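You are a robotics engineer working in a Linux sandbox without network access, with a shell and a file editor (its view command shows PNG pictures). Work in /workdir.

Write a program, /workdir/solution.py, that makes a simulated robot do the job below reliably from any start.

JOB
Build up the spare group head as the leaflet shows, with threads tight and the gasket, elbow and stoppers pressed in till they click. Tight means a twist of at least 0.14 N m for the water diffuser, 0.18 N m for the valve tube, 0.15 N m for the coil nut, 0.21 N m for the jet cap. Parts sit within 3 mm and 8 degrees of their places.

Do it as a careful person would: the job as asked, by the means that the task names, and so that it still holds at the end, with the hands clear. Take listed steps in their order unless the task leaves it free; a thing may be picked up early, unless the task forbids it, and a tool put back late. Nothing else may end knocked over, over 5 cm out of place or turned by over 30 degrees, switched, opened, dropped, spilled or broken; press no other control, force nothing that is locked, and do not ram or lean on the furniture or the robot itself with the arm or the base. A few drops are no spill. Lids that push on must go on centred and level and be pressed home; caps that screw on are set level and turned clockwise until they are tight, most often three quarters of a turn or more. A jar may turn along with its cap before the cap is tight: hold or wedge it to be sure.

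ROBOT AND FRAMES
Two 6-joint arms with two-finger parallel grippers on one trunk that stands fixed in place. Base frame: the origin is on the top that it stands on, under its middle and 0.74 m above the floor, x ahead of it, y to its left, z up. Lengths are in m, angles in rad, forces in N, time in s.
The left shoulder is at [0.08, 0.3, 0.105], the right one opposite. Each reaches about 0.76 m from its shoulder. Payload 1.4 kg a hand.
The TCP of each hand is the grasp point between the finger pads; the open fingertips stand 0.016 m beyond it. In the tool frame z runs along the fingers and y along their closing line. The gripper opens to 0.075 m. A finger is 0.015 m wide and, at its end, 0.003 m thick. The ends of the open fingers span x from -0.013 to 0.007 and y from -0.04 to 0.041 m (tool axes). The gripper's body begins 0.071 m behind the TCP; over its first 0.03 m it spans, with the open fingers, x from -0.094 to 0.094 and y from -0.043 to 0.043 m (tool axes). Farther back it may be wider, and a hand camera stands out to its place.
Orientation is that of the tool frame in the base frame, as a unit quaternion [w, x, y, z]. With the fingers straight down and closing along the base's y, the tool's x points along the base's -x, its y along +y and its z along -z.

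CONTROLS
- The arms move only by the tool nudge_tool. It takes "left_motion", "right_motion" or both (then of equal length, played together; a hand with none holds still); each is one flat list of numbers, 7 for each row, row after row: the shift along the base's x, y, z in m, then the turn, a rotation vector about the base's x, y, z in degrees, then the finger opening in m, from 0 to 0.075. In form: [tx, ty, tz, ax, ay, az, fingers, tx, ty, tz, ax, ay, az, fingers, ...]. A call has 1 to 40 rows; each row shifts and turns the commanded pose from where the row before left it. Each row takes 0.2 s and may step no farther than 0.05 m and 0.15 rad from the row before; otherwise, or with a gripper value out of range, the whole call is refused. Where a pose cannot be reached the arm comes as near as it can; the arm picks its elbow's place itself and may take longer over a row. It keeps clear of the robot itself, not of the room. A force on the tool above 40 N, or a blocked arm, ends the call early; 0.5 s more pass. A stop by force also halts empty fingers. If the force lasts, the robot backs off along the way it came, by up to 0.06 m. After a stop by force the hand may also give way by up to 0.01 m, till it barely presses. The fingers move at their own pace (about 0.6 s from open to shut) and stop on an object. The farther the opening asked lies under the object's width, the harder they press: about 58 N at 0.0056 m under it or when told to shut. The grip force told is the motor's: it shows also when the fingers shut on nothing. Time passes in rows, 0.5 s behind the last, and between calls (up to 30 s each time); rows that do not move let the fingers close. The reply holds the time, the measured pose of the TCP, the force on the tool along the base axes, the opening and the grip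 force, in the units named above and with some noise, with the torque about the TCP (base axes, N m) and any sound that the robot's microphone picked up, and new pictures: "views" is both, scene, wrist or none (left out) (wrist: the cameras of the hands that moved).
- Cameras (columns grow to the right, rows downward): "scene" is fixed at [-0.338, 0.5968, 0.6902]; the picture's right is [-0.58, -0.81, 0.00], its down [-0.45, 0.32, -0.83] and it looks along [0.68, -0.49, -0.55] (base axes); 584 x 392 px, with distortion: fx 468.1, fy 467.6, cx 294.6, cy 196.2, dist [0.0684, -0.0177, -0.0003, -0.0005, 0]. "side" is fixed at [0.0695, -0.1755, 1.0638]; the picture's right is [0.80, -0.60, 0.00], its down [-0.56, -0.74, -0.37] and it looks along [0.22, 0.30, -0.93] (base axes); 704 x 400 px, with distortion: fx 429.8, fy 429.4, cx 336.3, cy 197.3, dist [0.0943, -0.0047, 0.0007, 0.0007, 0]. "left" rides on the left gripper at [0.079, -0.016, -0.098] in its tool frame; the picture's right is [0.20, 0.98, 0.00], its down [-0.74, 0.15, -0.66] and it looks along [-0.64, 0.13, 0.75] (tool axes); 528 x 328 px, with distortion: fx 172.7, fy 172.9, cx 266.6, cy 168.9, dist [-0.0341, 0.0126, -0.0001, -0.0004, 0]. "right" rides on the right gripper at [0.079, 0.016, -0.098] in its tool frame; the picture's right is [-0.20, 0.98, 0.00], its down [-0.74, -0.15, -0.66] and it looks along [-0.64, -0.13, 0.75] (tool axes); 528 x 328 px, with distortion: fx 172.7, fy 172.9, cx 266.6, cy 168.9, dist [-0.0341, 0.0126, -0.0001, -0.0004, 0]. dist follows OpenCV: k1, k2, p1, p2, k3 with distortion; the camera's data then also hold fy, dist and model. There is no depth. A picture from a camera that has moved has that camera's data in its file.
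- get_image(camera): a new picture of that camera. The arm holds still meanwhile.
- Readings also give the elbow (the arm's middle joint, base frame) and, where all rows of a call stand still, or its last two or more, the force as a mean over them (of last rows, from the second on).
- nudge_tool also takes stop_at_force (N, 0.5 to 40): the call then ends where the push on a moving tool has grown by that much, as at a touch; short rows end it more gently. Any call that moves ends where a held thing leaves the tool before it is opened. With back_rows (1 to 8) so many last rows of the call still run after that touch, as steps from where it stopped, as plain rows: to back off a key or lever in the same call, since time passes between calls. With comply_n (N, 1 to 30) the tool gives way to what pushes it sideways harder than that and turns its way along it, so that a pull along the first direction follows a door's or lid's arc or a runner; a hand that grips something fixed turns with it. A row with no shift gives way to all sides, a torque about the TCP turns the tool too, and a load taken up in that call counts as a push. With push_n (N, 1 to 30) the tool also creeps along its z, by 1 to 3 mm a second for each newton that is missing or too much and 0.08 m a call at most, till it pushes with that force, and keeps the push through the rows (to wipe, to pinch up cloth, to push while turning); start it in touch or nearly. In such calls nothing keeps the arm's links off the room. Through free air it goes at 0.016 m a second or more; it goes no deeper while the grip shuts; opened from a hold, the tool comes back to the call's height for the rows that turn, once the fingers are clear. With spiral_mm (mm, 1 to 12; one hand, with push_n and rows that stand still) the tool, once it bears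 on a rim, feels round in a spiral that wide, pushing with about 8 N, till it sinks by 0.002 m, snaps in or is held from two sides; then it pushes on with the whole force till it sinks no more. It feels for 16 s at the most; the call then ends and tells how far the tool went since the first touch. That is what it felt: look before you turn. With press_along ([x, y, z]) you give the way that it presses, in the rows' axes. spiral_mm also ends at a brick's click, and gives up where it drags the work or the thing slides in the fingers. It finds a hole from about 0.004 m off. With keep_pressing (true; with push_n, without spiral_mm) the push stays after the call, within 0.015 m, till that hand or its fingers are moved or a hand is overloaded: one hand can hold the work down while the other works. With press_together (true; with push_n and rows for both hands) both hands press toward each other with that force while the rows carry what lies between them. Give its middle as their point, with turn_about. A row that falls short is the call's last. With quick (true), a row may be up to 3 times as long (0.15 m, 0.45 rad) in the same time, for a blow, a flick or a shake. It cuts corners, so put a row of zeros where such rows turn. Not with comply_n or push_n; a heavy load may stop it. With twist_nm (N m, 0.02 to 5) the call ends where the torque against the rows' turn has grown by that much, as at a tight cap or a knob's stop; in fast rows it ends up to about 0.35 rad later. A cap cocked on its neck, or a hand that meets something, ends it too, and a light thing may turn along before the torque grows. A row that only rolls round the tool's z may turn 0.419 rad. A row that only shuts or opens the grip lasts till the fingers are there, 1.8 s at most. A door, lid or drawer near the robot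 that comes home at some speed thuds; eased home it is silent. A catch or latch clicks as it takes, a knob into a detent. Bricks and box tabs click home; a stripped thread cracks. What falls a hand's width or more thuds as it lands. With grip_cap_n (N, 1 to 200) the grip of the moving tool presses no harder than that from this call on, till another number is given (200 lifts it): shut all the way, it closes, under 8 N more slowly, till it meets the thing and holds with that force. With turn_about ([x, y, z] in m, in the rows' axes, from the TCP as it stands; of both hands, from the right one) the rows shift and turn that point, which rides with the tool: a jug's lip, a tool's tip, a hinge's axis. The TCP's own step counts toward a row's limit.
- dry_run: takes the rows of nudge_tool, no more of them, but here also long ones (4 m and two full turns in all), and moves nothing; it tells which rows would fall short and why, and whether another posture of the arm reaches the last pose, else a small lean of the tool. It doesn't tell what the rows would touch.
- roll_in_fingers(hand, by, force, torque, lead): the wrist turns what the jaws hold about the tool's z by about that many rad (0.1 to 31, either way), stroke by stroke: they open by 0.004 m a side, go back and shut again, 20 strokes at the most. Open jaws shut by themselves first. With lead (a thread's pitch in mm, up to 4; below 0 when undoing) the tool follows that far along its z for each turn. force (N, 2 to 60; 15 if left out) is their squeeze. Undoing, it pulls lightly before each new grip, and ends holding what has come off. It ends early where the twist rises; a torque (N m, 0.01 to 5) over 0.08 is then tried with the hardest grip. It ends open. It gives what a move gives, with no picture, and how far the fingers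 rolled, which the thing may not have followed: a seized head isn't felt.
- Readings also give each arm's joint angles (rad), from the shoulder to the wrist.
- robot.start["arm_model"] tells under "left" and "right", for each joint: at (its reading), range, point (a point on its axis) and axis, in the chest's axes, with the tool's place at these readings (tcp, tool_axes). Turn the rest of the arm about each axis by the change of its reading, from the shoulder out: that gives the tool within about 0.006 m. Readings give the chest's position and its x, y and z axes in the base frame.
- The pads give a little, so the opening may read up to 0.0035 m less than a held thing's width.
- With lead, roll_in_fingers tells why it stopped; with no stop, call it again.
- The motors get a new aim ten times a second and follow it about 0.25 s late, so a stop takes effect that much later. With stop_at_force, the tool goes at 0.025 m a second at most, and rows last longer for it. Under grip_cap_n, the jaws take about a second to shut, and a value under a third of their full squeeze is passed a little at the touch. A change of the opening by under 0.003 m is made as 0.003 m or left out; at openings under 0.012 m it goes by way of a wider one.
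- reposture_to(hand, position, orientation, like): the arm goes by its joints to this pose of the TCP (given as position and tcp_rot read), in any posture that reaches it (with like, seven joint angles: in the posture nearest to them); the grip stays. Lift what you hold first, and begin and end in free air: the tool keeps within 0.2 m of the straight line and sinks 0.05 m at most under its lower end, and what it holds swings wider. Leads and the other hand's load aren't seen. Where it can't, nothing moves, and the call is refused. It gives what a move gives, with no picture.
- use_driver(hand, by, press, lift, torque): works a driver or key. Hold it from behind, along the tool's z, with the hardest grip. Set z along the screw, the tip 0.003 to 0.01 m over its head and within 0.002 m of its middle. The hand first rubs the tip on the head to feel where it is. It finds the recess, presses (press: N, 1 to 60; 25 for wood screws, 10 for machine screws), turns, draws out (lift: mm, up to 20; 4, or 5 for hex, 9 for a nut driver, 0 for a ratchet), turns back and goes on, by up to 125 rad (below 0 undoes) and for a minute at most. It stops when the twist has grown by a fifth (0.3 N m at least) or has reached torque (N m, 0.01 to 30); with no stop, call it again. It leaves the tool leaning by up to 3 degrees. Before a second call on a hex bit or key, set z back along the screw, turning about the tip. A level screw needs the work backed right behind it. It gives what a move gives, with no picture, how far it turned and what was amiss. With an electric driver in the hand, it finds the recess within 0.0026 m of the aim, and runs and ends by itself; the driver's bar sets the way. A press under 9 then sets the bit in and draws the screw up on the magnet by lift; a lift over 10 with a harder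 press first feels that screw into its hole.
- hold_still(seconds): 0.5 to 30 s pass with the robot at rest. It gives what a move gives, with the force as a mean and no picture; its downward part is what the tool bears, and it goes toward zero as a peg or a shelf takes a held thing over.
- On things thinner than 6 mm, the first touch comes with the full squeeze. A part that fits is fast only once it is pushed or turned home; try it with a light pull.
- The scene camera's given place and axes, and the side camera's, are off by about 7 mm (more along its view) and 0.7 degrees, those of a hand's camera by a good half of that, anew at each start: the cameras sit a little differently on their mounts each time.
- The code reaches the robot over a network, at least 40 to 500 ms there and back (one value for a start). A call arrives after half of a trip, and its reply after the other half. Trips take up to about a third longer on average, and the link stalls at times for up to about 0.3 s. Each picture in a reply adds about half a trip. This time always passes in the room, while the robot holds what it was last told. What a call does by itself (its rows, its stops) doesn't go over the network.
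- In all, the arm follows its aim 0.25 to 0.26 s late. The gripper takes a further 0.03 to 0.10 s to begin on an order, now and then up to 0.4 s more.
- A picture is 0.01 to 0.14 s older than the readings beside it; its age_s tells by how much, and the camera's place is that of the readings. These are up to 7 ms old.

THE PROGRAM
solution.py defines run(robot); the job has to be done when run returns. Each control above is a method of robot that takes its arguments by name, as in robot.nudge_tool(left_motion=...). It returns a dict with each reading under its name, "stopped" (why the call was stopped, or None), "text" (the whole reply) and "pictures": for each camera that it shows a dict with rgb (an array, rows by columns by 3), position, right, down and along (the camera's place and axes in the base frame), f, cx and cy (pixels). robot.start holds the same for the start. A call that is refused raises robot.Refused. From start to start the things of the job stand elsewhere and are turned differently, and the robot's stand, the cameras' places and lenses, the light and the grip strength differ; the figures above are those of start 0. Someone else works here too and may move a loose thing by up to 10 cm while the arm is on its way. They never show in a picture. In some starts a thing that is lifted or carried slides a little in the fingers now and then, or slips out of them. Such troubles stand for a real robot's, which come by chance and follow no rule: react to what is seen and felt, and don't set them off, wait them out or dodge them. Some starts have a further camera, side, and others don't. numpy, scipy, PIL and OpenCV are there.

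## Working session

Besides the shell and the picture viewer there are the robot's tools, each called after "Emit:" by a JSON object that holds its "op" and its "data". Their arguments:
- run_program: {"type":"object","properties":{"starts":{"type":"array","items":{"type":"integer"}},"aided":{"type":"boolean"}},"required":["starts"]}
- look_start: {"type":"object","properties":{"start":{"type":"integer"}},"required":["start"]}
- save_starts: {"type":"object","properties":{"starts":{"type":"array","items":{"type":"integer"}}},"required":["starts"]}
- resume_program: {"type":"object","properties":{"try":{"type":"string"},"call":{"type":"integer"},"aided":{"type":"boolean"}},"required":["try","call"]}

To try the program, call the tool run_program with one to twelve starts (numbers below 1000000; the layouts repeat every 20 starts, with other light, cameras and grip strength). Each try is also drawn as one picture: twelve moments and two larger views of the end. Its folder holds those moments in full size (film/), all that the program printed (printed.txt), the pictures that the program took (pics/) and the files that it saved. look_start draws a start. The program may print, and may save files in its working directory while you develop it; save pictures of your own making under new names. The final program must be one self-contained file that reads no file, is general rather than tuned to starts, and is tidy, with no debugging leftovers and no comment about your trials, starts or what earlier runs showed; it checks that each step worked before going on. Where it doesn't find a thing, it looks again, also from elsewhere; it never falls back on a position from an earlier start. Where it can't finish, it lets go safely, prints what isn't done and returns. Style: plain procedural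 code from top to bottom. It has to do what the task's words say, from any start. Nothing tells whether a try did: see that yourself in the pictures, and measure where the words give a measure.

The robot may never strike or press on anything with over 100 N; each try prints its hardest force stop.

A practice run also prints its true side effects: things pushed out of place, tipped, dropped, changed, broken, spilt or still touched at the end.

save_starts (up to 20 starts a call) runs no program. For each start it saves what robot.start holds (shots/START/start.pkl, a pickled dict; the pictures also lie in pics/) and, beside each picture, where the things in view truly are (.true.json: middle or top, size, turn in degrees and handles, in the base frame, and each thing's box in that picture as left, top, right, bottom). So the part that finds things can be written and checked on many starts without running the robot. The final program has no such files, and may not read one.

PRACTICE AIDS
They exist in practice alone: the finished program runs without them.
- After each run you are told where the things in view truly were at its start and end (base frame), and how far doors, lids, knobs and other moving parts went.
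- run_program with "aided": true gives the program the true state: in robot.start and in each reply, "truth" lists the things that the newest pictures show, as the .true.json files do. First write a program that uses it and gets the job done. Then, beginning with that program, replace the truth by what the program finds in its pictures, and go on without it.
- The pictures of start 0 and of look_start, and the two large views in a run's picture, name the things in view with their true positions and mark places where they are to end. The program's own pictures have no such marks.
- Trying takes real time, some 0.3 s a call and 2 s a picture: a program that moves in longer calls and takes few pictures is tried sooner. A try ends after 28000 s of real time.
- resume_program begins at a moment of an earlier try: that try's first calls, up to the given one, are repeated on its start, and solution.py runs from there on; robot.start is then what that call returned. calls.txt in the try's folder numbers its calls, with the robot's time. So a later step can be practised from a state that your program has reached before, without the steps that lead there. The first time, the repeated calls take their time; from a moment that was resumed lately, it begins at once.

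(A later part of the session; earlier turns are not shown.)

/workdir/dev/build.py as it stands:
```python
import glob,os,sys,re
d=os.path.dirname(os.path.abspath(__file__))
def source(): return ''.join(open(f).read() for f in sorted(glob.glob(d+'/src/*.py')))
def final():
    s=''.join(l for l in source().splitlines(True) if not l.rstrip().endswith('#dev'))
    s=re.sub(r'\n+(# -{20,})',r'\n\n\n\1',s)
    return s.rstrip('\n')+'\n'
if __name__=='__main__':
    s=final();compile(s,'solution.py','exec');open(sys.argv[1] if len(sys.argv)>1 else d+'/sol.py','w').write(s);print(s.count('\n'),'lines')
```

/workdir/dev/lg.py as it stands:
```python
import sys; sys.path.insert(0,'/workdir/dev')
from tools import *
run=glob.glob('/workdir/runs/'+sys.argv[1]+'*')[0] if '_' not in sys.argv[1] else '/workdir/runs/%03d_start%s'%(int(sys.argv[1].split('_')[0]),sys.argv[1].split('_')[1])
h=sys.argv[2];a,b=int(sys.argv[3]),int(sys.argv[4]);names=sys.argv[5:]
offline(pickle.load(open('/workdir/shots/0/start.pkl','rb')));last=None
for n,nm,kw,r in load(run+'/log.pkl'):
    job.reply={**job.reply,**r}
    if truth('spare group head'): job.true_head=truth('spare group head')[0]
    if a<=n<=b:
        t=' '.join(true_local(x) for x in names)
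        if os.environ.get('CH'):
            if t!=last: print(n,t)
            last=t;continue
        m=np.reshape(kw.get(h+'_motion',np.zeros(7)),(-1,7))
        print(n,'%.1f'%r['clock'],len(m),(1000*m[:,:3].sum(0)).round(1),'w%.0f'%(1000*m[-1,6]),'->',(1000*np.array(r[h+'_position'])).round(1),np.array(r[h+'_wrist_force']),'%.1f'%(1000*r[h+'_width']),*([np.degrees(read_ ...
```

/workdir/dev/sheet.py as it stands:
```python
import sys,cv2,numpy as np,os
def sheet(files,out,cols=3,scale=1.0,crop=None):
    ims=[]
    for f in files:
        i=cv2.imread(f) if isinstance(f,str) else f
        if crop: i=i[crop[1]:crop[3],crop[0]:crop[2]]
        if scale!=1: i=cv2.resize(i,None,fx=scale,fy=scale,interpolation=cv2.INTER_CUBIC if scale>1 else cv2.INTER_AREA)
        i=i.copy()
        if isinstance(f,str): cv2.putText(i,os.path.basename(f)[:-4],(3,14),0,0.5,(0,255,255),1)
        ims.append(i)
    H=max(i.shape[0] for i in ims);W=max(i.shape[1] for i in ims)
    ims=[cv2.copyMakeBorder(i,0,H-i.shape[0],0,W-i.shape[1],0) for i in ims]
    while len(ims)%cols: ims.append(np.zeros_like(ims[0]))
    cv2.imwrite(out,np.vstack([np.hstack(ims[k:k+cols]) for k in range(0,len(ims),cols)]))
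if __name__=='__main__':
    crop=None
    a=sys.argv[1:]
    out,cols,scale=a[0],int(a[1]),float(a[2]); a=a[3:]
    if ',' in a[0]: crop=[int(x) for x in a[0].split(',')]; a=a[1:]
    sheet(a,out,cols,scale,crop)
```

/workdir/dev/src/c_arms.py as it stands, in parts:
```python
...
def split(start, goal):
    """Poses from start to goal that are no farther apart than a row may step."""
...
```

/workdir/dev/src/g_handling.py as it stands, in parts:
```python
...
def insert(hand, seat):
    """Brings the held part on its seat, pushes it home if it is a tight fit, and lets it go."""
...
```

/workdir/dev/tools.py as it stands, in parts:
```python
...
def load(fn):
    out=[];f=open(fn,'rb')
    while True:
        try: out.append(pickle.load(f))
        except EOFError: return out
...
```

```bash
cd /workdir; st(){ awk "/STEP $2/{f=1;print;next} /^STEP/{f=0} f" runs/$1/notes.txt | cut -c1-170; }; st 049_start43 "red stopper" | grep -v "  low [0-9]" | head -24;  J=1 python dev/lg.py 049_43 right 699 703 | cut -c1-200; J=1 python dev/lg.py 049_39 right 353 355 | cut -c1-300; cat > /tmp/a.py <<'E'
import sys; sys.path.insert(0,'/workdir/dev')
from tools import *
import collections
R=collections.defaultdict(list)
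for d in sorted(glob.glob('/workdir/runs/04[569]*')):
    L={e[0]:e for e in load(d+'/log.pkl')};cur=None
    for l in open(d+'/notes.txt'):
        if l.startswith('STEP'): cur=l.split()[2]
        if l.startswith('  open '):
            n=int(l.split()[1]);h=[k for k in L[n][2] if k.endswith('motion')][0][:-7]
            R[cur].append(round(1000*(L[n][3][h+'_width']-L[n-1][3][h+'_width']),1))
for k,v in R.items(): print(k,sorted(v)[:5],np.median(v))
E
python /tmp/a.py
```

```text
STEP red stopper 676 clock 1360.2 21:37:24
 plan 676 right cost 58.9 lean 152 [140.73 150.    15.28]
   obs right tray m0.36 n120 [-2.   0.5 -1.5 -0.1  0.2  0. ] chi 2
  pick m0.42 n83 err [  5.3 -83.2  -6. ] yaw -177 tilt 180.0/0
  feel m0.33 n96 err [  2.1 -81.4  -4.1] yaw -177 tilt 180.0/0
  feel m0.32 n91 err [  1.5 -80.7  -6.4] yaw -177 tilt 180.0/0
  #702 nudge_tool: stopped in row 2 (right hand): the force on the tool passed its limit at 43 N (the readings are from after the stop); the commanded pose is now the mea
TROUBLE 702 stopped in row 2 (right hand): the force on the tool passed its limit at 43 N (the readings are from after the stop); the commanded pose is now the measured o
 plan 705 right cost 62.1 lean 152 [ 140.73 -150.     15.28]
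   obs right tray m0.72 n85 [-1.6  1.5  1.3  0.3  0.2  0.3] chi 3
  pick m0.60 n83 err [  3.5 -80.7  -6. ] yaw -177 tilt 180.0/0
  feel m0.55 n104 err [  2.8 -80.7  -3.4] yaw -177 tilt 180.0/0
  feel m0.54 n104 err [  2.9 -81.8  -3.1] yaw -177 tilt 180.0/0
  gripped 725 15.3 58.2 [-3.   1.2  1. ]
  low m0.56 n59 err [  0.5 -79.7  -3.2] yaw -177 tilt 179.7/0
  held [ 0. -2.]:0.55 m0.54 n59 err [ -0.3 -80.   27.4] yaw -177 tilt 179.4/0
  held [1. 0.]:0.38 m0.38 n59 err [-99.2 185.4  29.7] yaw 159 tilt 111.4/0
  open 735 <-110.9 335.2 z6-26 y14 t0>
   obs head m0.50 n381 [ 0.7 -0.4  2.  -0.1 -0.3 -0.3] chi 5
   obs right tray m0.56 n116 [ 3.6  1.  -0.9 -0.   1.2 -0. ] chi 41
  candidate [ 142. -150.    9.] 0.60 <-110.9 335.2 z6-26 y14 t0>
  found red stopper [ 152. -150.    9.] tilt 90 merit 0.60
 plan 739 right cost 32.9 lean 60 direct
   obs head m0.61 n259 [ 0.1  0.9 -0.9 -0.  -0.5 -0.3] chi 3
699 1398.5 3 [ 2.5 -1.9 -4. ] w29 -> [ 249.3 -417.    20. ] [-9.9  5.5 19.1] 28.7 [-35. -23. 149.  27.  80. -23.]  
700 1399.7 2 [ 1.5 -1.9 -4. ] w29 -> [ 248.7 -416.9   18.6] [-12.    7.2  26.1] 28.6 [-35. -24. 150.  27.  80. -23.]  
701 1400.8 2 [ 0.  0. -4.] w29 -> [ 248.8 -416.4   18.4] [-14.    8.4  32.6] 28.5 [-35. -24. 150.  26.  80. -23.]  
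702 1402.0 2 [ 0.  0. -4.] w29 -> [ 243.6 -412.4   21.4] [-2.4  1.6  5.5] 28.9 [-35. -25. 150.  29.  80. -23.]  stopped in row 2 (right hand): the force on the tool passed its limit at 43 N (the readi
703 1403.8 5 [-0.  0.  0.] w29 -> [ 243.7 -412.6   21.3] [-2.8  1.9  6.6] 28.9 [-35. -25. 150.  29.  80. -23.]  
353 767.2 12 [ 0.1  1.7 -2.1] w0 -> [148.9 120.2  84.3] [ 1.1 -0.5  1.9] 27.9 [ 72.  29.  77.  70.  89. 105.]  
354 768.6 2 [0. 0. 0.] w41 -> [148.2 124.4  84.2] [-0.3  0.3 -0.3] 40.9 [ 72.  29.  77.  69.  90. 105.]  
355 771.8 33 [-0.1 -1.7  2.4] w41 -> [148.  124.4  84.7] [-0.3 -1.3 -1.1] 40.9 [74. 50. 43. 87. 88. 29.]  right hand out of reach, approached as far as the arm can: row 12 (row 12: joint 4 at its end (1 is at the shoulder); short by 0.002 m and 0.052 rad)
diffuser [7.8, 7.8, 7.8, 7.9, 7.9] 8.0
cup [7.8, 7.8, 7.9, 8.0, 8.0] 8.1
gasket [7.8, 7.8, 7.9, 7.9, 7.9] 8.0
jet [0.9, 1.3, 7.8, 7.8, 7.8] 8.0
strainer [7.9, 7.9, 8.0, 8.0, 8.0] 8.0
ring [7.7, 7.8, 7.8, 7.8, 7.8] 8.0
cap [7.7, 7.8, 7.8, 7.8, 7.9] 8.0
seal [7.7, 7.8, 7.8, 7.8, 8.0] 8.0
plunger [7.8, 7.8, 7.8, 7.9, 7.9] 8.0
tube [7.8, 7.8, 7.9, 7.9, 8.0] 8.0
coil [7.8, 7.9, 7.9, 7.9, 8.0] 8.0
washer [7.8, 7.8, 7.9, 7.9, 8.0] 8.0
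nut [7.8, 7.9, 7.9, 7.9, 8.0] 8.0
elbow [7.8, 7.9, 7.9, 8.0, 8.0] 8.0
stopper [7.8, 7.8, 7.9, 7.9, 8.0] 8.0
```

```bash
cd /workdir; ls; ls dev; wc -l dev/src/*; cat solution.py
```

```text
dev
pics
runs
shots
solution.py
start0
__pycache__
ba.py
ba3.pkl
bigba.py
both.sh
build.py
cal.py
crops.py
devlib.py
ed.py
fing.pkl
fing.py
fing2.py
kin.py
lg.py
m1.py
m2.pkl
m2.py
m3.py
m4.py
m5.pkl
m5.py
n.sh
s.sh
sheet.py
sol.py
sol_048.py
sol_dev.py
sol_v1.py
src
src_old1
src_old2
src_old3
src_old4
src_old5
src_old6
src_old7
t1.py
t10.py
t11.py
t12.py
t13.py
t14.py
t15.py
t16.py
t17.py
t18.py
t19.py
t2.py
t20.py
t21.py
t22.py
t23.py
t24.py
t25.py
t26.py
t27.py
t28.py
t29.py
t3.py
t30.py
t31.py
t32.py
t33.py
t34.py
t35.py
t36.py
t37.py
t38.py
t39.py
t4.py
t40.py
t41.py
t42.py
t43.py
t44.py
t45.py
t46.py
t47.py
t48.py
t49.py
t5.py
t50.py
t51.py
t52.py
t53.py
t54.py
t55.py
t6.py
t7.py
t8.py
t9.py
tools.py
vis.py
   192 dev/src/a_geometry.py
    91 dev/src/b_things.py
   277 dev/src/c_arms.py
   287 dev/src/d_pictures.py
   185 dev/src/e_room.py
   173 dev/src/f_survey.py
   268 dev/src/f_tracing.py
   540 dev/src/g_handling.py
   133 dev/src/h_job.py
  2146 total
import sys; sys.path.insert(0,'/workdir/dev')
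import tools
def run(robot): tools.dev_run(robot)
```

```bash
cd /workdir; cat dev/src/a_geometry.py dev/src/b_things.py
```

```text
"""Builds up the spare group head with two arms.

Lengths are in mm and angles in degrees, except in twists (mm, rad) and in the
calls to the robot. Poses are 4 x 4 matrices.
"""
import functools
import itertools
from types import SimpleNamespace

import cv2
import numpy as np
from numpy.linalg import inv, norm
from scipy.optimize import linear_sum_assignment
from scipy.sparse.csgraph import dijkstra
from scipy.spatial.transform import Rotation

job = SimpleNamespace()


class Trouble(Exception):
    """A step did not work."""


# ---------------------------------------------------------------- geometry

def rotation(vector):
    return cv2.Rodrigues(np.array(vector, float))[0]


def frame(axes, place):
    pose = np.eye(4)
    pose[:3, :3], pose[:3, 3] = axes, place
    return pose


def at(x=0, y=0, z=0, yaw=0):
    return frame(rotation([0, 0, np.radians(yaw)]), [x, y, z])


def twist(six):
    return frame(rotation(six[3:]), six[:3])


def untwist(pose):
    return np.r_[pose[:3, 3], Rotation.from_matrix(pose[:3, :3]).as_rotvec()]


def carry_twist(pose):
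    """The matrix that takes a twist in the pose's frame to the outer frame."""
    axes = pose[:3, :3]
    return np.block([[axes, np.cross(pose[:3, 3], axes.T).T], [np.zeros((3, 3)), axes]])


def moved(pose, points):
    return np.asarray(points, float) @ pose[:3, :3].T + pose[:3, 3]


def wrap(angle, period=360):
    return (angle + period / 2) % period - period / 2


def bearing(vector):
    return np.degrees(np.arctan2(vector[1], vector[0]))


def yaw_of(pose):
    return bearing(pose[:2, 1]) - 90


def tilt_of(pose):
    return np.degrees(np.arccos(np.clip(pose[2, 2], -1, 1)))


def posture(place, heading, lean=0):
    """A tool pose: fingers down, camera looking along heading, tips leaning that way."""
    return at(*place, heading) @ twist([0, 0, 0, 0, np.radians(180 - lean), 0])


def spread(*sigmas):
    """The covariance of a twist, from standard deviations in mm and degrees."""
    return np.diag(np.r_[sigmas[:3], np.radians(sigmas[3:])] ** 2)


def grid(*axes):
    return np.array(list(itertools.product(*axes)), float)


# ---------------------------------------------------------------- solids
# A shape is a list of solids, each upright in its own frame. "edges" names those that are looked for in pictures:
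# top, bottom, sides and the rim of the hole.

def disc(radius, low, high, edges="tbs", hole=0, x=0, y=0):
    return SimpleNamespace(middle=np.array([x, y], float), radius=radius, corners=None,
                           low=low, high=high, edges=edges, hole=hole, frame=None)


def spout(radius, start, end, z):
    """A round pipe along y."""
    solid = disc(radius, start, end, "ts")
    solid.frame = at(z=z) @ twist([0, 0, 0, -np.pi / 2, 0, 0])
    return solid


def into_solid(solid, points):
    return points if solid.frame is None else moved(inv(solid.frame), points)


def out_of_solid(solid, points):
    return points if solid.frame is None else moved(solid.frame, points)


def prism(corners, low, high, edges="tbs", hole=0):
    corners = np.array(corners, float)
    middle = corners.mean(0)
    return SimpleNamespace(middle=middle, radius=norm(corners - middle, axis=1).max(), corners=corners,
                           low=low, high=high, edges=edges, hole=hole, frame=None)


def box(x0, x1, y0, y1, low, high, edges="tbs", hole=0):
    return prism([[x0, y0], [x1, y0], [x1, y1], [x0, y1]], low, high, edges, hole)


def hexagon(flats, low, high, edges="tbs"):
    angle = np.radians(30 + 60 * np.arange(6))
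    return prism(flats / 3 ** 0.5 * np.c_[np.cos(angle), np.sin(angle)], low, high, edges)


def circle(middle, radius, z, step):
    """Points on a level circle, each with its direction along the circle."""
    angle = np.linspace(0, 2 * np.pi, max(8, round(2 * np.pi * radius / step)), endpoint=False)
    cos, sin = np.cos(angle), np.sin(angle)
    return np.c_[middle[0] + radius * cos, middle[1] + radius * sin, z + 0 * cos, -sin, cos, 0 * cos]


def line(start, end, step):
    start, span = np.array(start, float), np.subtract(end, start)
    count = max(1, round(norm(span) / step))
    share = (np.arange(count)[:, None] + 0.5) / count
    return np.c_[start + share * span, np.tile(span / norm(span), (count, 1))]


def solid_edges(solid, eye, step):
    pieces, corners, eye = [], solid.corners, into_solid(solid, eye)
    for letter, z in (("t", solid.high), ("b", solid.low)):
        if letter in solid.edges and corners is None:
            pieces.append(circle(solid.middle, solid.radius, z, step))
        elif letter in solid.edges:
            pieces += [line([*a, z], [*b, z], step) for a, b in zip(np.roll(corners, 1, 0), corners)]
    if "s" in solid.edges:
        if corners is None:
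            away = eye[:2] - solid.middle
            angle = np.radians(bearing(away)) + np.array([1, -1]) * np.arccos(min(1, solid.radius / norm(away)))
            corners = solid.middle + solid.radius * np.c_[np.cos(angle), np.sin(angle)]
        pieces += [line([*corner, solid.low], [*corner, solid.high], step) for corner in corners]
    if "h" in solid.edges:
        pieces.append(circle(solid.middle, solid.hole, solid.high, step))
    if solid.frame is not None:
        pieces = [np.c_[moved(solid.frame, piece[:, :3]), piece[:, 3:] @ solid.frame[:3, :3].T] for piece in pieces]
    return pieces


def round_span(start, rays, radius):
    square, lead = (rays ** 2).sum(1) + 1e-12, rays @ start
    room = lead ** 2 - square * (start @ start - radius ** 2)
    root = np.sqrt(np.maximum(room, 0))
    return np.where(room > 0, (-lead - root) / square, np.inf), np.where(room > 0, (root - lead) / square, -np.inf)


def hidden(shape, viewpoint, points, grow=-0.2):
    """Which of the points the shape hides from the viewpoint."""
    result = np.zeros(len(points), bool)
    for solid in shape:
        eye = into_solid(solid, viewpoint)
        rays = into_solid(solid, points) - eye + 1e-9
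        low, high = (solid.low - grow - eye[2]) / rays[:, 2], (solid.high + grow - eye[2]) / rays[:, 2]
        enter, leave = np.maximum(np.minimum(low, high), 0), np.maximum(low, high)
        if solid.corners is None:
            first, last = round_span(eye[:2] - solid.middle, rays[:, :2], solid.radius + grow)
        else:
            sides = solid.corners - np.roll(solid.corners, 1, 0)
            normals = np.c_[sides[:, 1], -sides[:, 0]] / norm(sides, axis=1)[:, None]
            speed = rays[:, :2] @ normals.T + 1e-12
            meet = (((solid.corners - eye[:2]) * normals).sum(1) + grow) / speed
            first, last = np.where(speed < 0, meet, -np.inf).max(1), np.where(speed > 0, meet, np.inf).min(1)
        enter, leave = np.maximum(enter, first), np.minimum(leave, last)
        if solid.hole:
            first, last = round_span(eye[:2] - solid.middle, rays[:, :2], solid.hole - grow)
            enter = np.where((first <= enter) & (enter < last), last, enter)
        result |= (enter < leave) & (enter < 1)
    return result


# ---------------------------------------------------------------- the things

FINGER_EDGES = [([6.81, 3.54, 8.71], [7.24, 7.61, -15.58]), ([7.24, 7.61, -15.58], [7.25, 22.5, -51.9]),
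                ([-6.63, -0.51, 7.3], [-46.63, 2.01, -36.04])]
FINGER_HULLS = [[[7, 0, 10], [7, 3.3, 10], [0, 0, 15], [-7, -0.5, 7.4], [-7, 3, 7.4], [7, 7.6, -16], [7, 0, -16]],
                [[7, 0, -16], [7, 7.6, -16], [-7, -0.5, 7.4], [-7, 3, 7.4], [7, 27, -62], [7, 28, -75], [7, 0, -75],
                 [-47, 1, -36], [-89, 2, -67], [-59, 24, -67]]]
GRIPPER_HULL = grid([-93, 9], [-62, 62], [-65, -145])
WRIST_HULL = np.vstack([grid([40, 66, 92], [-32, 32], [0]), grid([40, 66, 92], [-16, 16], [28]), grid([-35, 35], [-42, 42], [-74])])
TIP = 15


def rounded_box(half_x, half_y, corner):
    angles = np.radians([0, 45, 90])
    quarter = np.c_[half_x - corner + corner * np.cos(angles), half_y - corner + corner * np.sin(angles)]
    return np.vstack([quarter, quarter[::-1] * [-1, 1], -quarter, quarter[::-1] * [1, -1]])


BOWL, VALVE, JET, BLOCK = -72.3, 7.7, 64.2, 109.8
FLOOR = 6
ROBOT = [disc(55, 0, 500, "", 0, 10), disc(48, 0, 160, "", 0, 60, 300), disc(48, 0, 160, "", 0, 60, -300)]
PARKED = [disc(95, 0, 400, "")]
TRAY, TAPER = [prism(rounded_box(95.5, 116.1, 10), 0, 15, "")], 4.5
RIM = [box(-95, 95, y - 1, y + 1, FLOOR, 14, "") for y in (-114.5, 114.5)] + [
    box(x - 1, x + 1, -115, 115, FLOOR, 14, "") for x in (-94, 94)]
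HEAD = [box(-125, 125, -58, 58, 0, 8.7), disc(45.7, 41, 47.5, "tsh", 37, BOWL), disc(44, 9, 41, "", 0, BOWL),
        box(-30, 96.6, -20, 20, 9, 40, ""), box(96.6, 122.8, -48.5, 48.5, 9, 43.9, "t"),
        disc(5.5, 43.8, 43.9, "t", 0, BLOCK, 32.5), disc(5.5, 43.8, 43.9, "t", 0, BLOCK, -32.5),
        disc(25.1, 41, 44.4, "t", 0, BOWL), disc(3.5, 44.4, 54.3, "ts", 0, BOWL),
        disc(13.8, 40, 48.3, "tbs", 0, VALVE), disc(8.3, 48.3, 56, "tsh", 6.5, VALVE),
        disc(14.8, 40, 48.3, "tbs", 0, JET), disc(10.1, 48.3, 54, "tsh", 9.1, JET)]
SHAPES = {
    "water diffuser": [disc(14.6, 0, 12, "tbsh", 4.4)],
    "shower cup": [disc(27.8, 1.5, 20, "ts"), disc(30, 0, 1.5, "b")],
    "blue gasket": [disc(36.5, 0, 8, "tbh", 29)],
    "flow jet": [hexagon(10.1, 9, 20.8), disc(3.9, 0, 9, "bs"), hexagon(8.3, 20.8, 22, "t")],
    "jet strainer": [disc(7.8, 0, 22)],
    "copper ring": [disc(14.9, 0, 2, "tbh", 11.7)],
    "jet cap": [hexagon(29.2, 0, 22, "bs"), disc(12.8, 22, 26.2, "t"), disc(10.2, 0, 0.1, "b")],
    "valve seal": [disc(14.1, 0, 3, "tbh", 9.9)],
    "valve plunger": [disc(5.4, 0, 28)],
    "valve tube": [hexagon(25.4, 0, 10), disc(7.9, 10, 44.3, "ts"), disc(4.9, 44.3, 56, ""), disc(4.1, 56, 69, "ts")],
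    "solenoid coil": [box(-17, 17, -17.8, 17.8, 0, 36, "tbsh", 8.3), box(-3, 3, -28.2, -18, 9, 10, "t"),
                      box(4.8, 11.4, -28.2, -18, 19.5, 20.5, "t"), box(-11.4, -4.8, -28.2, -18, 19.5, 20.5, "t")],
    "coil washer": [disc(11.9, 0, 2, "tbh", 5.6)],
    "coil nut": [disc(12.1, 0, 10, "tbsh", 5.3)],
    "drain elbow": [disc(6.5, 17.3, 21, "t"), disc(8.5, 9.6, 17.3, "bs"), disc(8.5, 0, 9.1, "bs"), spout(3.6, 7, 22, 14.5)],
    "red stopper": [disc(8.4, 7, 20), disc(4.7, 0, 7, "bs")]}
PLAIN, BRASS = (-0.11, 0.07), (-0.23, -0.42)
TINTS = {"water diffuser": BRASS, "flow jet": BRASS, "valve tube": BRASS, "coil nut": BRASS,
         "blue gasket": (0.2, 0.37), "copper ring": (-0.35, -0.08), "red stopper": (-0.74, 0.03), "jet cap": (-0.17, 0)}
PEG_TOP = 18
TOP_HEAVY = ["flow jet", "jet cap", "red stopper"]


def step(name, x, y, z, entry, slack, width, hold, depth, turn=0, squeeze=40, keyed=False, torque=0, turns=3,
         press=None, aside=0, drop=0, collar=False, snug=False, spare=0.26, yaw=0, jiggle=0):
    """A step of the leaflet.

    The part ends with its foot at x, y, z on the head. It first meets the head at the height entry. The fingers bring
    it to drop above its end, and may let it go slack above that, or jiggle higher still if jiggling does not lower it.
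    They take it where it is width wide, hold above its foot, aside from its axis and depth behind their tips, at any
    heading or at multiples of turn.
    A keyed part has a set heading, yaw. A thread is turned to its torque and spare more. A push fit is pressed with the
    fingertips press apart; it clicks unless it is merely snug. A collar lies round a boss on a base of its own width."""
    return SimpleNamespace(name=name, seat=at(x, y, z, yaw), entry=entry, slack=slack, width=width, hold=hold, depth=depth,
                           turn=turn, squeeze=squeeze, keyed=keyed, torque=torque, thread=360 * turns, press=press,
                           aside=aside, drop=drop, collar=collar, snug=snug, spare=spare, jiggle=jiggle)


LEAFLET = [
    step("water diffuser", BOWL, 0, 44.4, 54.5, 3, 29.2, 7, 4.5, torque=0.14, drop=3.75),
    step("shower cup", BOWL, 0, 40, 56.5, 3, 56, 13, 6, squeeze=9),
    step("blue gasket", BOWL, 0, 41, 60, 2.5, 7.5, 6.5, 1.5, squeeze=9, press=62, aside=32.8, drop=15.5),
    step("flow jet", JET, 0, 40, 54, 1.7, 10.3, 18.5, 3.5, turn=60, jiggle=2.8),
    step("jet strainer", JET, 0, 48, 62, 2.3, 15.6, 17, 5, squeeze=25, jiggle=1.7),
    step("copper ring", JET, 0, 48.3, 70, 9, 29.8, 1, 3.5, squeeze=25, collar=True),
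    step("jet cap", JET, 0, 50.3, 70, 3, 29, 13, 8, turn=60, torque=0.21, drop=3.75),
    step("valve seal", VALVE, 0, 48.3, 56, 3.2, 28.2, 1.5, 3.5, squeeze=60, collar=True, snug=True, press=21.5),
    step("valve plunger", VALVE, 0, 48, 56, 2, 10.8, 23, 6, jiggle=2.5),
    step("valve tube", VALVE, 0, 51, 76, 3, 25, 6, 4, turn=60, torque=0.18, drop=3.75),
    # Tightening the nut takes the coil along clockwise, so it is set a little the other way.
    step("solenoid coil", VALVE, 0, 61, 120, 5, 35, 29, 8, turn=90, keyed=True, yaw=5.3),
    step("coil washer", VALVE, 0, 97, 120, 4, 23.8, 1, 3.5, drop=3),
    step("coil nut", VALVE, 0, 98.3, 120, 3, 24.2, 7.5, 4, torque=0.15, turns=6, drop=9, spare=0.1),
    step("drain elbow", VALVE, 0, 110, 120, 5, 16.4, 14.5, 7, turn=180, squeeze=60, keyed=True, press=0),
    step("red stopper", BLOCK, 32.5, 37, 44, 3.8, 16.8, 16.5, 5, squeeze=60, press=0, jiggle=1.7),
    step("red stopper", BLOCK, -32.5, 37, 44, 3.8, 16.8, 16.5, 5, squeeze=60, press=0, jiggle=1.7)]
BY_SIZE = [["blue gasket", "shower cup", "solenoid coil"],
           ["valve seal", "water diffuser", "coil washer", "coil nut", "copper ring", "red stopper", "valve tube"],
           ["jet cap", "jet strainer", "drain elbow"], ["valve plunger", "flow jet"]]
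```

```bash
cd /workdir; cat dev/src/c_arms.py
```

```text
# ---------------------------------------------------------------- arms
# job.state holds what is learnt from the pictures, with its covariance in job.doubt. For each arm: the
# errors of the six joint readings, of the base's place and of the tool's length, and a twist of the
# camera on its mount. For the head and each tray: x, y and yaw.

JOINTS = [0, 1, 3, 4, 5, 6]
ELBOW_RANGE = np.radians([26, 156])
MOST_SAG, MOST_STEERING = np.array([15, 15, 14, 0.05, 0.05, 0.05]), np.array([3.5, 3.5, 0, 0.05, 0.05, 0.05])
LEFT_CAMERA = frame(Rotation.from_rotvec([-34.36, -27.96, 74.70], degrees=True).as_matrix(), [79.9, -16.1, -102.4])


def new_hand(name, index):
    model, side = job.reply["arm_model"][name], 1 - 2 * index
    chest = np.array(job.reply["chest position"])
    axes = np.array(model["axis"])[JOINTS]
    tool_axes = Rotation.from_matrix(np.array(model["tool_axes"]).T).as_matrix()
    hand = SimpleNamespace(
        name=name, side=side, zero=np.array(model["at"])[JOINTS], limits=np.array(model["range"])[JOINTS],
        pivots=1000 * (np.array(model["point"])[JOINTS] + chest), axes=axes / norm(axes, axis=1)[:, None],
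        home=frame(tool_axes, 1000 * (model["tcp"] + chest)),
        camera=np.diag([1, side, 1, 1]) @ LEFT_CAMERA @ np.diag([side, 1, 1, 1]),
        errors=slice(16 * index, 16 * index + 10), mount=slice(16 * index + 10, 16 * index + 16), held=None,
        tint=None, sag=np.zeros(6), balked=[])
    hand.limits[2] = ELBOW_RANGE
    hand.base = hand.pivots[0, :2]
    centre = hand.pivots[5] + hand.axes[5] * ((hand.pivots[4] - hand.pivots[5]) @ hand.axes[5])
    hand.wrist = moved(inv(hand.home), centre)
    hand.links = norm(np.diff([*hand.pivots[1:4], centre], axis=0), axis=1)
    hand.shape_at_zero = arm_shape(hand, hand.home[None])[0][0]
    hand.aim, hand.width = read_pose(hand), opening(hand)
    return hand


def read_pose(hand):
    turn = Rotation.from_quat(np.roll(job.reply[hand.name + "_tcp_rot"], -1))
    return frame(turn.as_matrix(), 1000 * np.array(job.reply[hand.name + "_position"]))


def read_angles(hand):
    return np.array(job.reply[hand.name + "_joint angles"])[JOINTS]


def opening(hand):
    return 1000 * job.reply[hand.name + "_width"]


def force(hand):
    return np.array(job.reply[hand.name + "_wrist_force"])


def chain(hand, angles):
    """The tool's pose at these joint angles, and each joint's twist."""
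    pose, pivots, axes = np.eye(4), [], []
    for pivot, axis, angle in zip(hand.pivots, hand.axes, angles - hand.zero):
        pivots.append(moved(pose, pivot))
        axes.append(pose[:3, :3] @ axis)
        turn = rotation(axis * angle)
        pose = pose @ frame(turn, pivot - turn @ pivot)
    return pose @ hand.home, np.c_[np.cross(pivots, axes), axes].T


def arm_shape(hand, poses):
    """For tool poses: the six joints' angles in the arm's own terms, and points on the wrist's motors."""
    tool_x, tool_z = poses[:, :3, 0], poses[:, :3, 2]
    centre = poses[:, :3, :3] @ hand.wrist + poses[:, :3, 3]
    swing = np.arctan2(centre[:, 1] - hand.base[1], centre[:, 0] - hand.base[0])
    out, up = np.c_[np.cos(swing), np.sin(swing), 0 * swing], np.array([0, 0, 1])
    pitch = np.arctan2((tool_z * out).sum(1), -tool_z[:, 2])
    bend = np.arcsin(np.clip((tool_z * np.cross(up, out)).sum(1), -1, 1))
    ahead = out * np.cos(pitch)[:, None] + up * np.sin(pitch)[:, None]
    roll = np.arctan2((np.cross(ahead, -tool_x) * tool_z).sum(1), -(ahead * tool_x).sum(1))
    down = np.cross(ahead, np.cross(out, up))
    elbow_end = centre - hand.links[2] * down
    reach = ((elbow_end - [*hand.base, 0]) * out).sum(1) - norm(hand.pivots[1, :2] - hand.base)
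    rise = elbow_end[:, 2] - hand.pivots[1, 2]
    upper, fore, chord = hand.links[0], hand.links[1], np.hypot(reach, rise)
    lift = np.arctan2(rise, reach) + np.arccos(np.clip((upper ** 2 + chord ** 2 - fore ** 2) / (2 * upper * chord), -1, 1))
    fold = np.arccos(np.clip((chord ** 2 - upper ** 2 - fore ** 2) / (2 * upper * fore), -1, 1))
    angles = np.c_[swing * hand.axes[0, 2], -lift, fold, lift - fold - pitch, bend * hand.axes[4, 0],
                   -roll * hand.axes[5, 2]]
    return angles, centre[:, None] + WRIST_HULL @ np.stack([ahead, np.cross(up, out), down], 1)


def own_room(hand, poses, angles):
    """How far the gripper and its camera stay from the arm's own base and upper arm."""
    swing, lift = angles[:, 0] * hand.axes[0, 2], -angles[:, 1]
    upper = np.c_[np.cos(swing) * np.cos(lift), np.sin(swing) * np.cos(lift), np.sin(lift)]
    shoulder = np.c_[hand.base + 20 * np.c_[np.cos(swing), np.sin(swing)], np.full(len(poses), hand.pivots[1, 2])]
    arm = np.array([shoulder + length * upper for length in range(0, 250, 40)] + [0 * upper + [*hand.base, z] for z in (20, 65)])
    return np.min([norm(arm - (poses @ point)[:, :3], axis=2).min(0) - least
                   for point, least in (([-30, 0, -60, 1], 129), ([90, -16 * hand.side, -120, 1], 60))], axis=0)


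def solve_arm(hand, goals):
    """The joint readings at which the tool truly has these poses."""
    errors = job.state[hand.errors]
    angles = arm_shape(hand, at(*-errors[6:9]) @ np.reshape(goals, (-1, 4, 4)) @ at(z=-errors[9]))[0]
    return angles - hand.shape_at_zero + hand.zero - errors[:6]


def reach_margin(hand, goals):
    """How many degrees the tightest joint stays from its limit."""
    angles = solve_arm(hand, goals)
    return np.degrees(np.minimum(angles - hand.limits[:, 0], hand.limits[:, 1] - angles).min(1))


def true_pose(hand, pose, angles):
    errors = job.state[hand.errors]
    bent = chain(hand, angles + errors[:6])[0] @ inv(chain(hand, angles)[0])
    return at(*errors[6:9]) @ bent @ pose @ at(z=errors[9])


def where(hand):
    return true_pose(hand, read_pose(hand), read_angles(hand))


def as_read(hand, goal):
    """What the readings will say when the tool truly has this pose."""
    errors, angles = job.state[hand.errors], solve_arm(hand, goal)[0]
    bent = chain(hand, angles + errors[:6])[0] @ inv(chain(hand, angles)[0])
    return inv(bent) @ at(*-errors[6:9]) @ goal @ at(z=-errors[9])


# ---------------------------------------------------------------- motion

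def command(control, **arguments):
    reply = getattr(job.robot, control)(**arguments)
    job.reply = {**job.reply, **reply}
    job.clicks += "snap" in reply["text"] or "click" in reply["text"]
    return reply


def steps(hand, start, goal, pace, roll=8):
    """Poses along a straight line; the wrist rolls the way that its joint allows."""
    radials = [bearing(pose[:2, 3] - hand.base) for pose in (start, goal)]
    first, last = (radial + wrap(yaw_of(pose) - radial) for radial, pose in zip(radials, (start, goal)))
    level = at(yaw=-first) @ start
    tilt = untwist(inv(level) @ at(yaw=-last) @ goal) * [0, 0, 0, 1, 1, 1]
    shift = goal[:3, 3] - start[:3, 3]
    roll = min(roll, pace / 2)
    count = int(max(norm(shift) / pace, (abs(last - first) + np.degrees(norm(tilt))) / roll)) + 1
    return [frame((at(yaw=first + share * (last - first)) @ level @ twist(share * tilt))[:3, :3],
                  start[:3, 3] + share * shift) for share in np.arange(1, count + 1) / count]


def glide(hand, start, goal, pace):
    """True poses from start to goal, with all joints turning evenly."""
    errors = job.state[hand.errors]
    first, last = solve_arm(hand, [start, goal]) + errors[:6]
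    count = int(max(norm((goal - start)[:3, 3]) / pace, np.degrees(norm(last - first)) / (pace / 3.5))) + 1
    between = np.linspace(first, last, count + 1)[1:-1]
    return [at(*errors[6:9]) @ chain(hand, angles)[0] @ at(z=errors[9]) for angles in between] + [goal]


def split(start, goal):
    """Poses from start to goal that are no farther apart than a row may step."""
    shift, turn = goal[:3, 3] - start[:3, 3], untwist(goal @ inv(start))[3:]
    rolls = norm(np.cross(turn, start[:3, 2])) < 0.015 and norm(shift) < 1.7
    count = int(max(norm(shift) / 49, norm(turn) / (0.41 if rolls else 0.148))) + 1
    return [frame(rotation(share * turn) @ start[:3, :3], start[:3, 3] + share * shift)
            for share in np.arange(1, count + 1) / count]


def play(hand, poses, width=None, rest=0, **options):
    """Leads the commanded pose through these poses, given as they will be read."""
    width = hand.width if width is None else float(np.clip(width, 0, 75))
    poses = [hand.aim, *poses]
    poses = [pose for start, goal in zip(poses, poses[1:]) for pose in split(start, goal)] + poses[-1:] * rest
    views = options.pop("views", "none")
    for first in range(0, len(poses), 40):
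        batch, rows = poses[first:first + 40], []
        for start, goal in zip([hand.aim, *batch], batch):
            rows += [*(goal[:3, 3] - start[:3, 3]) / 1000, *np.degrees(untwist(goal @ inv(start))[3:]), width / 1000]
        reply = command("nudge_tool", views=views if first + 40 >= len(poses) else "none",
                        **{hand.name + "_motion": [float(number) for number in rows]}, **options)
        hand.aim, hand.width = batch[-1], width
        if reply["stopped"] or "out of reach" in reply["text"]:
            hand.aim, hand.sag = read_pose(hand), np.zeros(6)
            hand.balked += [where(hand)] * ("robot's body" in reply["text"])
            if "left the tool" in reply["text"] or "twist_nm" not in options:
                raise Trouble(reply["stopped"] or "the %s arm fell short" % hand.name)
            break
    return reply


def offset(hand):
    """How far the tool stands off its command: a shift and a turn."""
    now = read_pose(hand)
    return np.r_[now[:3, 3] - hand.aim[:3, 3], untwist(now @ inv(hand.aim))[3:]]


def lag(hand):
    """How far the tool stands off its command because something holds it back."""
    return offset(hand) - hand.sag


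def note_sag(hand):
    """Notes how far the soft joints let the tool hang off its command in free air."""
    hand.sag = np.clip(offset(hand), -MOST_SAG, MOST_SAG)


def order(hand, goal, sag):
    """The command that brings the tool to this true pose."""
    goal = as_read(hand, goal)
    return frame(rotation(-sag[3:]) @ goal[:3, :3], goal[:3, 3] - sag[:3])


def move(hand, *goals, pace=30, roll=8, **options):
    """Goes through these true poses in straight lines."""
    poses = [hand.aim]
    for goal in goals:
        poses += steps(hand, poses[-1], order(hand, goal, hand.sag), pace, roll)
    return play(hand, poses[1:], **options)


def settle(hand, goal, within=0.5, tries=4):
    """Corrects the tool's pose in free air until it is this near to the goal."""
    for _ in range(tries):
        miss = untwist(inv(where(hand)) @ goal)
        if norm(miss[:3]) < within and np.degrees(norm(miss[3:])) < 2 * within:
            break
        note_sag(hand)
        move(hand, goal, pace=8)


def sink(hand, goal, by):
    """Lowers the command, and steers the tool back over the goal as far as that takes little force."""
    aim = order(hand, goal, hand.sag + np.clip(lag(hand), -MOST_STEERING, MOST_STEERING))
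    aim[2, 3] = hand.aim[2, 3] - by
    play(hand, steps(hand, hand.aim, aim, 2.5))


def height_over(hand, goal):
    return where(hand)[2, 3] - goal[2, 3]


def lower(hand, goal, stage=4, most_lag=6):
    """Goes down to the goal by stages, until the tool is there or is held up."""
    for _ in range(40):
        if height_over(hand, goal) < 0.7 or lag(hand)[2] > most_lag:
            break
        sink(hand, goal, np.clip(height_over(hand, goal), 2, stage))
        note("  low", job.robot.n, (where(hand)[:3, 3] - goal[:3, 3]).round(1), "lag %.1f" % lag(hand)[2], force(hand), true_local(job.current.name))  #dev


def ease_down(hand, goal):
    """Lowers the tool through free air, and counts what it then lags behind as the joints' friction."""
    lower(hand, goal, 4, 11)
    if height_over(hand, goal) < 0.7:
        hand.sag[2] += max(0, lag(hand)[2] - 2)


def wiggle(hand, radius):
    """Circles the command out to this radius and back, so that a part that bears lightly on a rim slides off it."""
    sizes = radius * np.minimum(1, 1.5 * np.sin(np.linspace(0, np.pi, 22)[1:]))
    play(hand, [at(*moved(at(yaw=45 * count), [size, 0, 0])) @ hand.aim for count, size in enumerate(sizes)])


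def relax(hand):
    """Stops pushing on whatever the tool touches."""
    move(hand, where(hand), pace=6)


def raised(pose, by):
    return at(z=by) @ pose


def in_reach(hand, pose):
    """The pose, with the fingers leaning away from the arm's base and turned as little as brings it within reach."""
    pivot = at(*pose[:3, 3], bearing(pose[:2, 3] - hand.base))
    poses = [pivot @ twist(np.radians([0, 0, 0, 0, -lean, turn])) @ inv(pivot) @ pose
             for lean, turn in grid(range(0, 21, 2), [0, 5, -5])]
    return poses[np.argmax(np.minimum(reach_margin(hand, poses), 2.5))]


def withdraw(hand, by, **options):
    return move(hand, in_reach(hand, raised(where(hand), by)), pace=10, **options)
```

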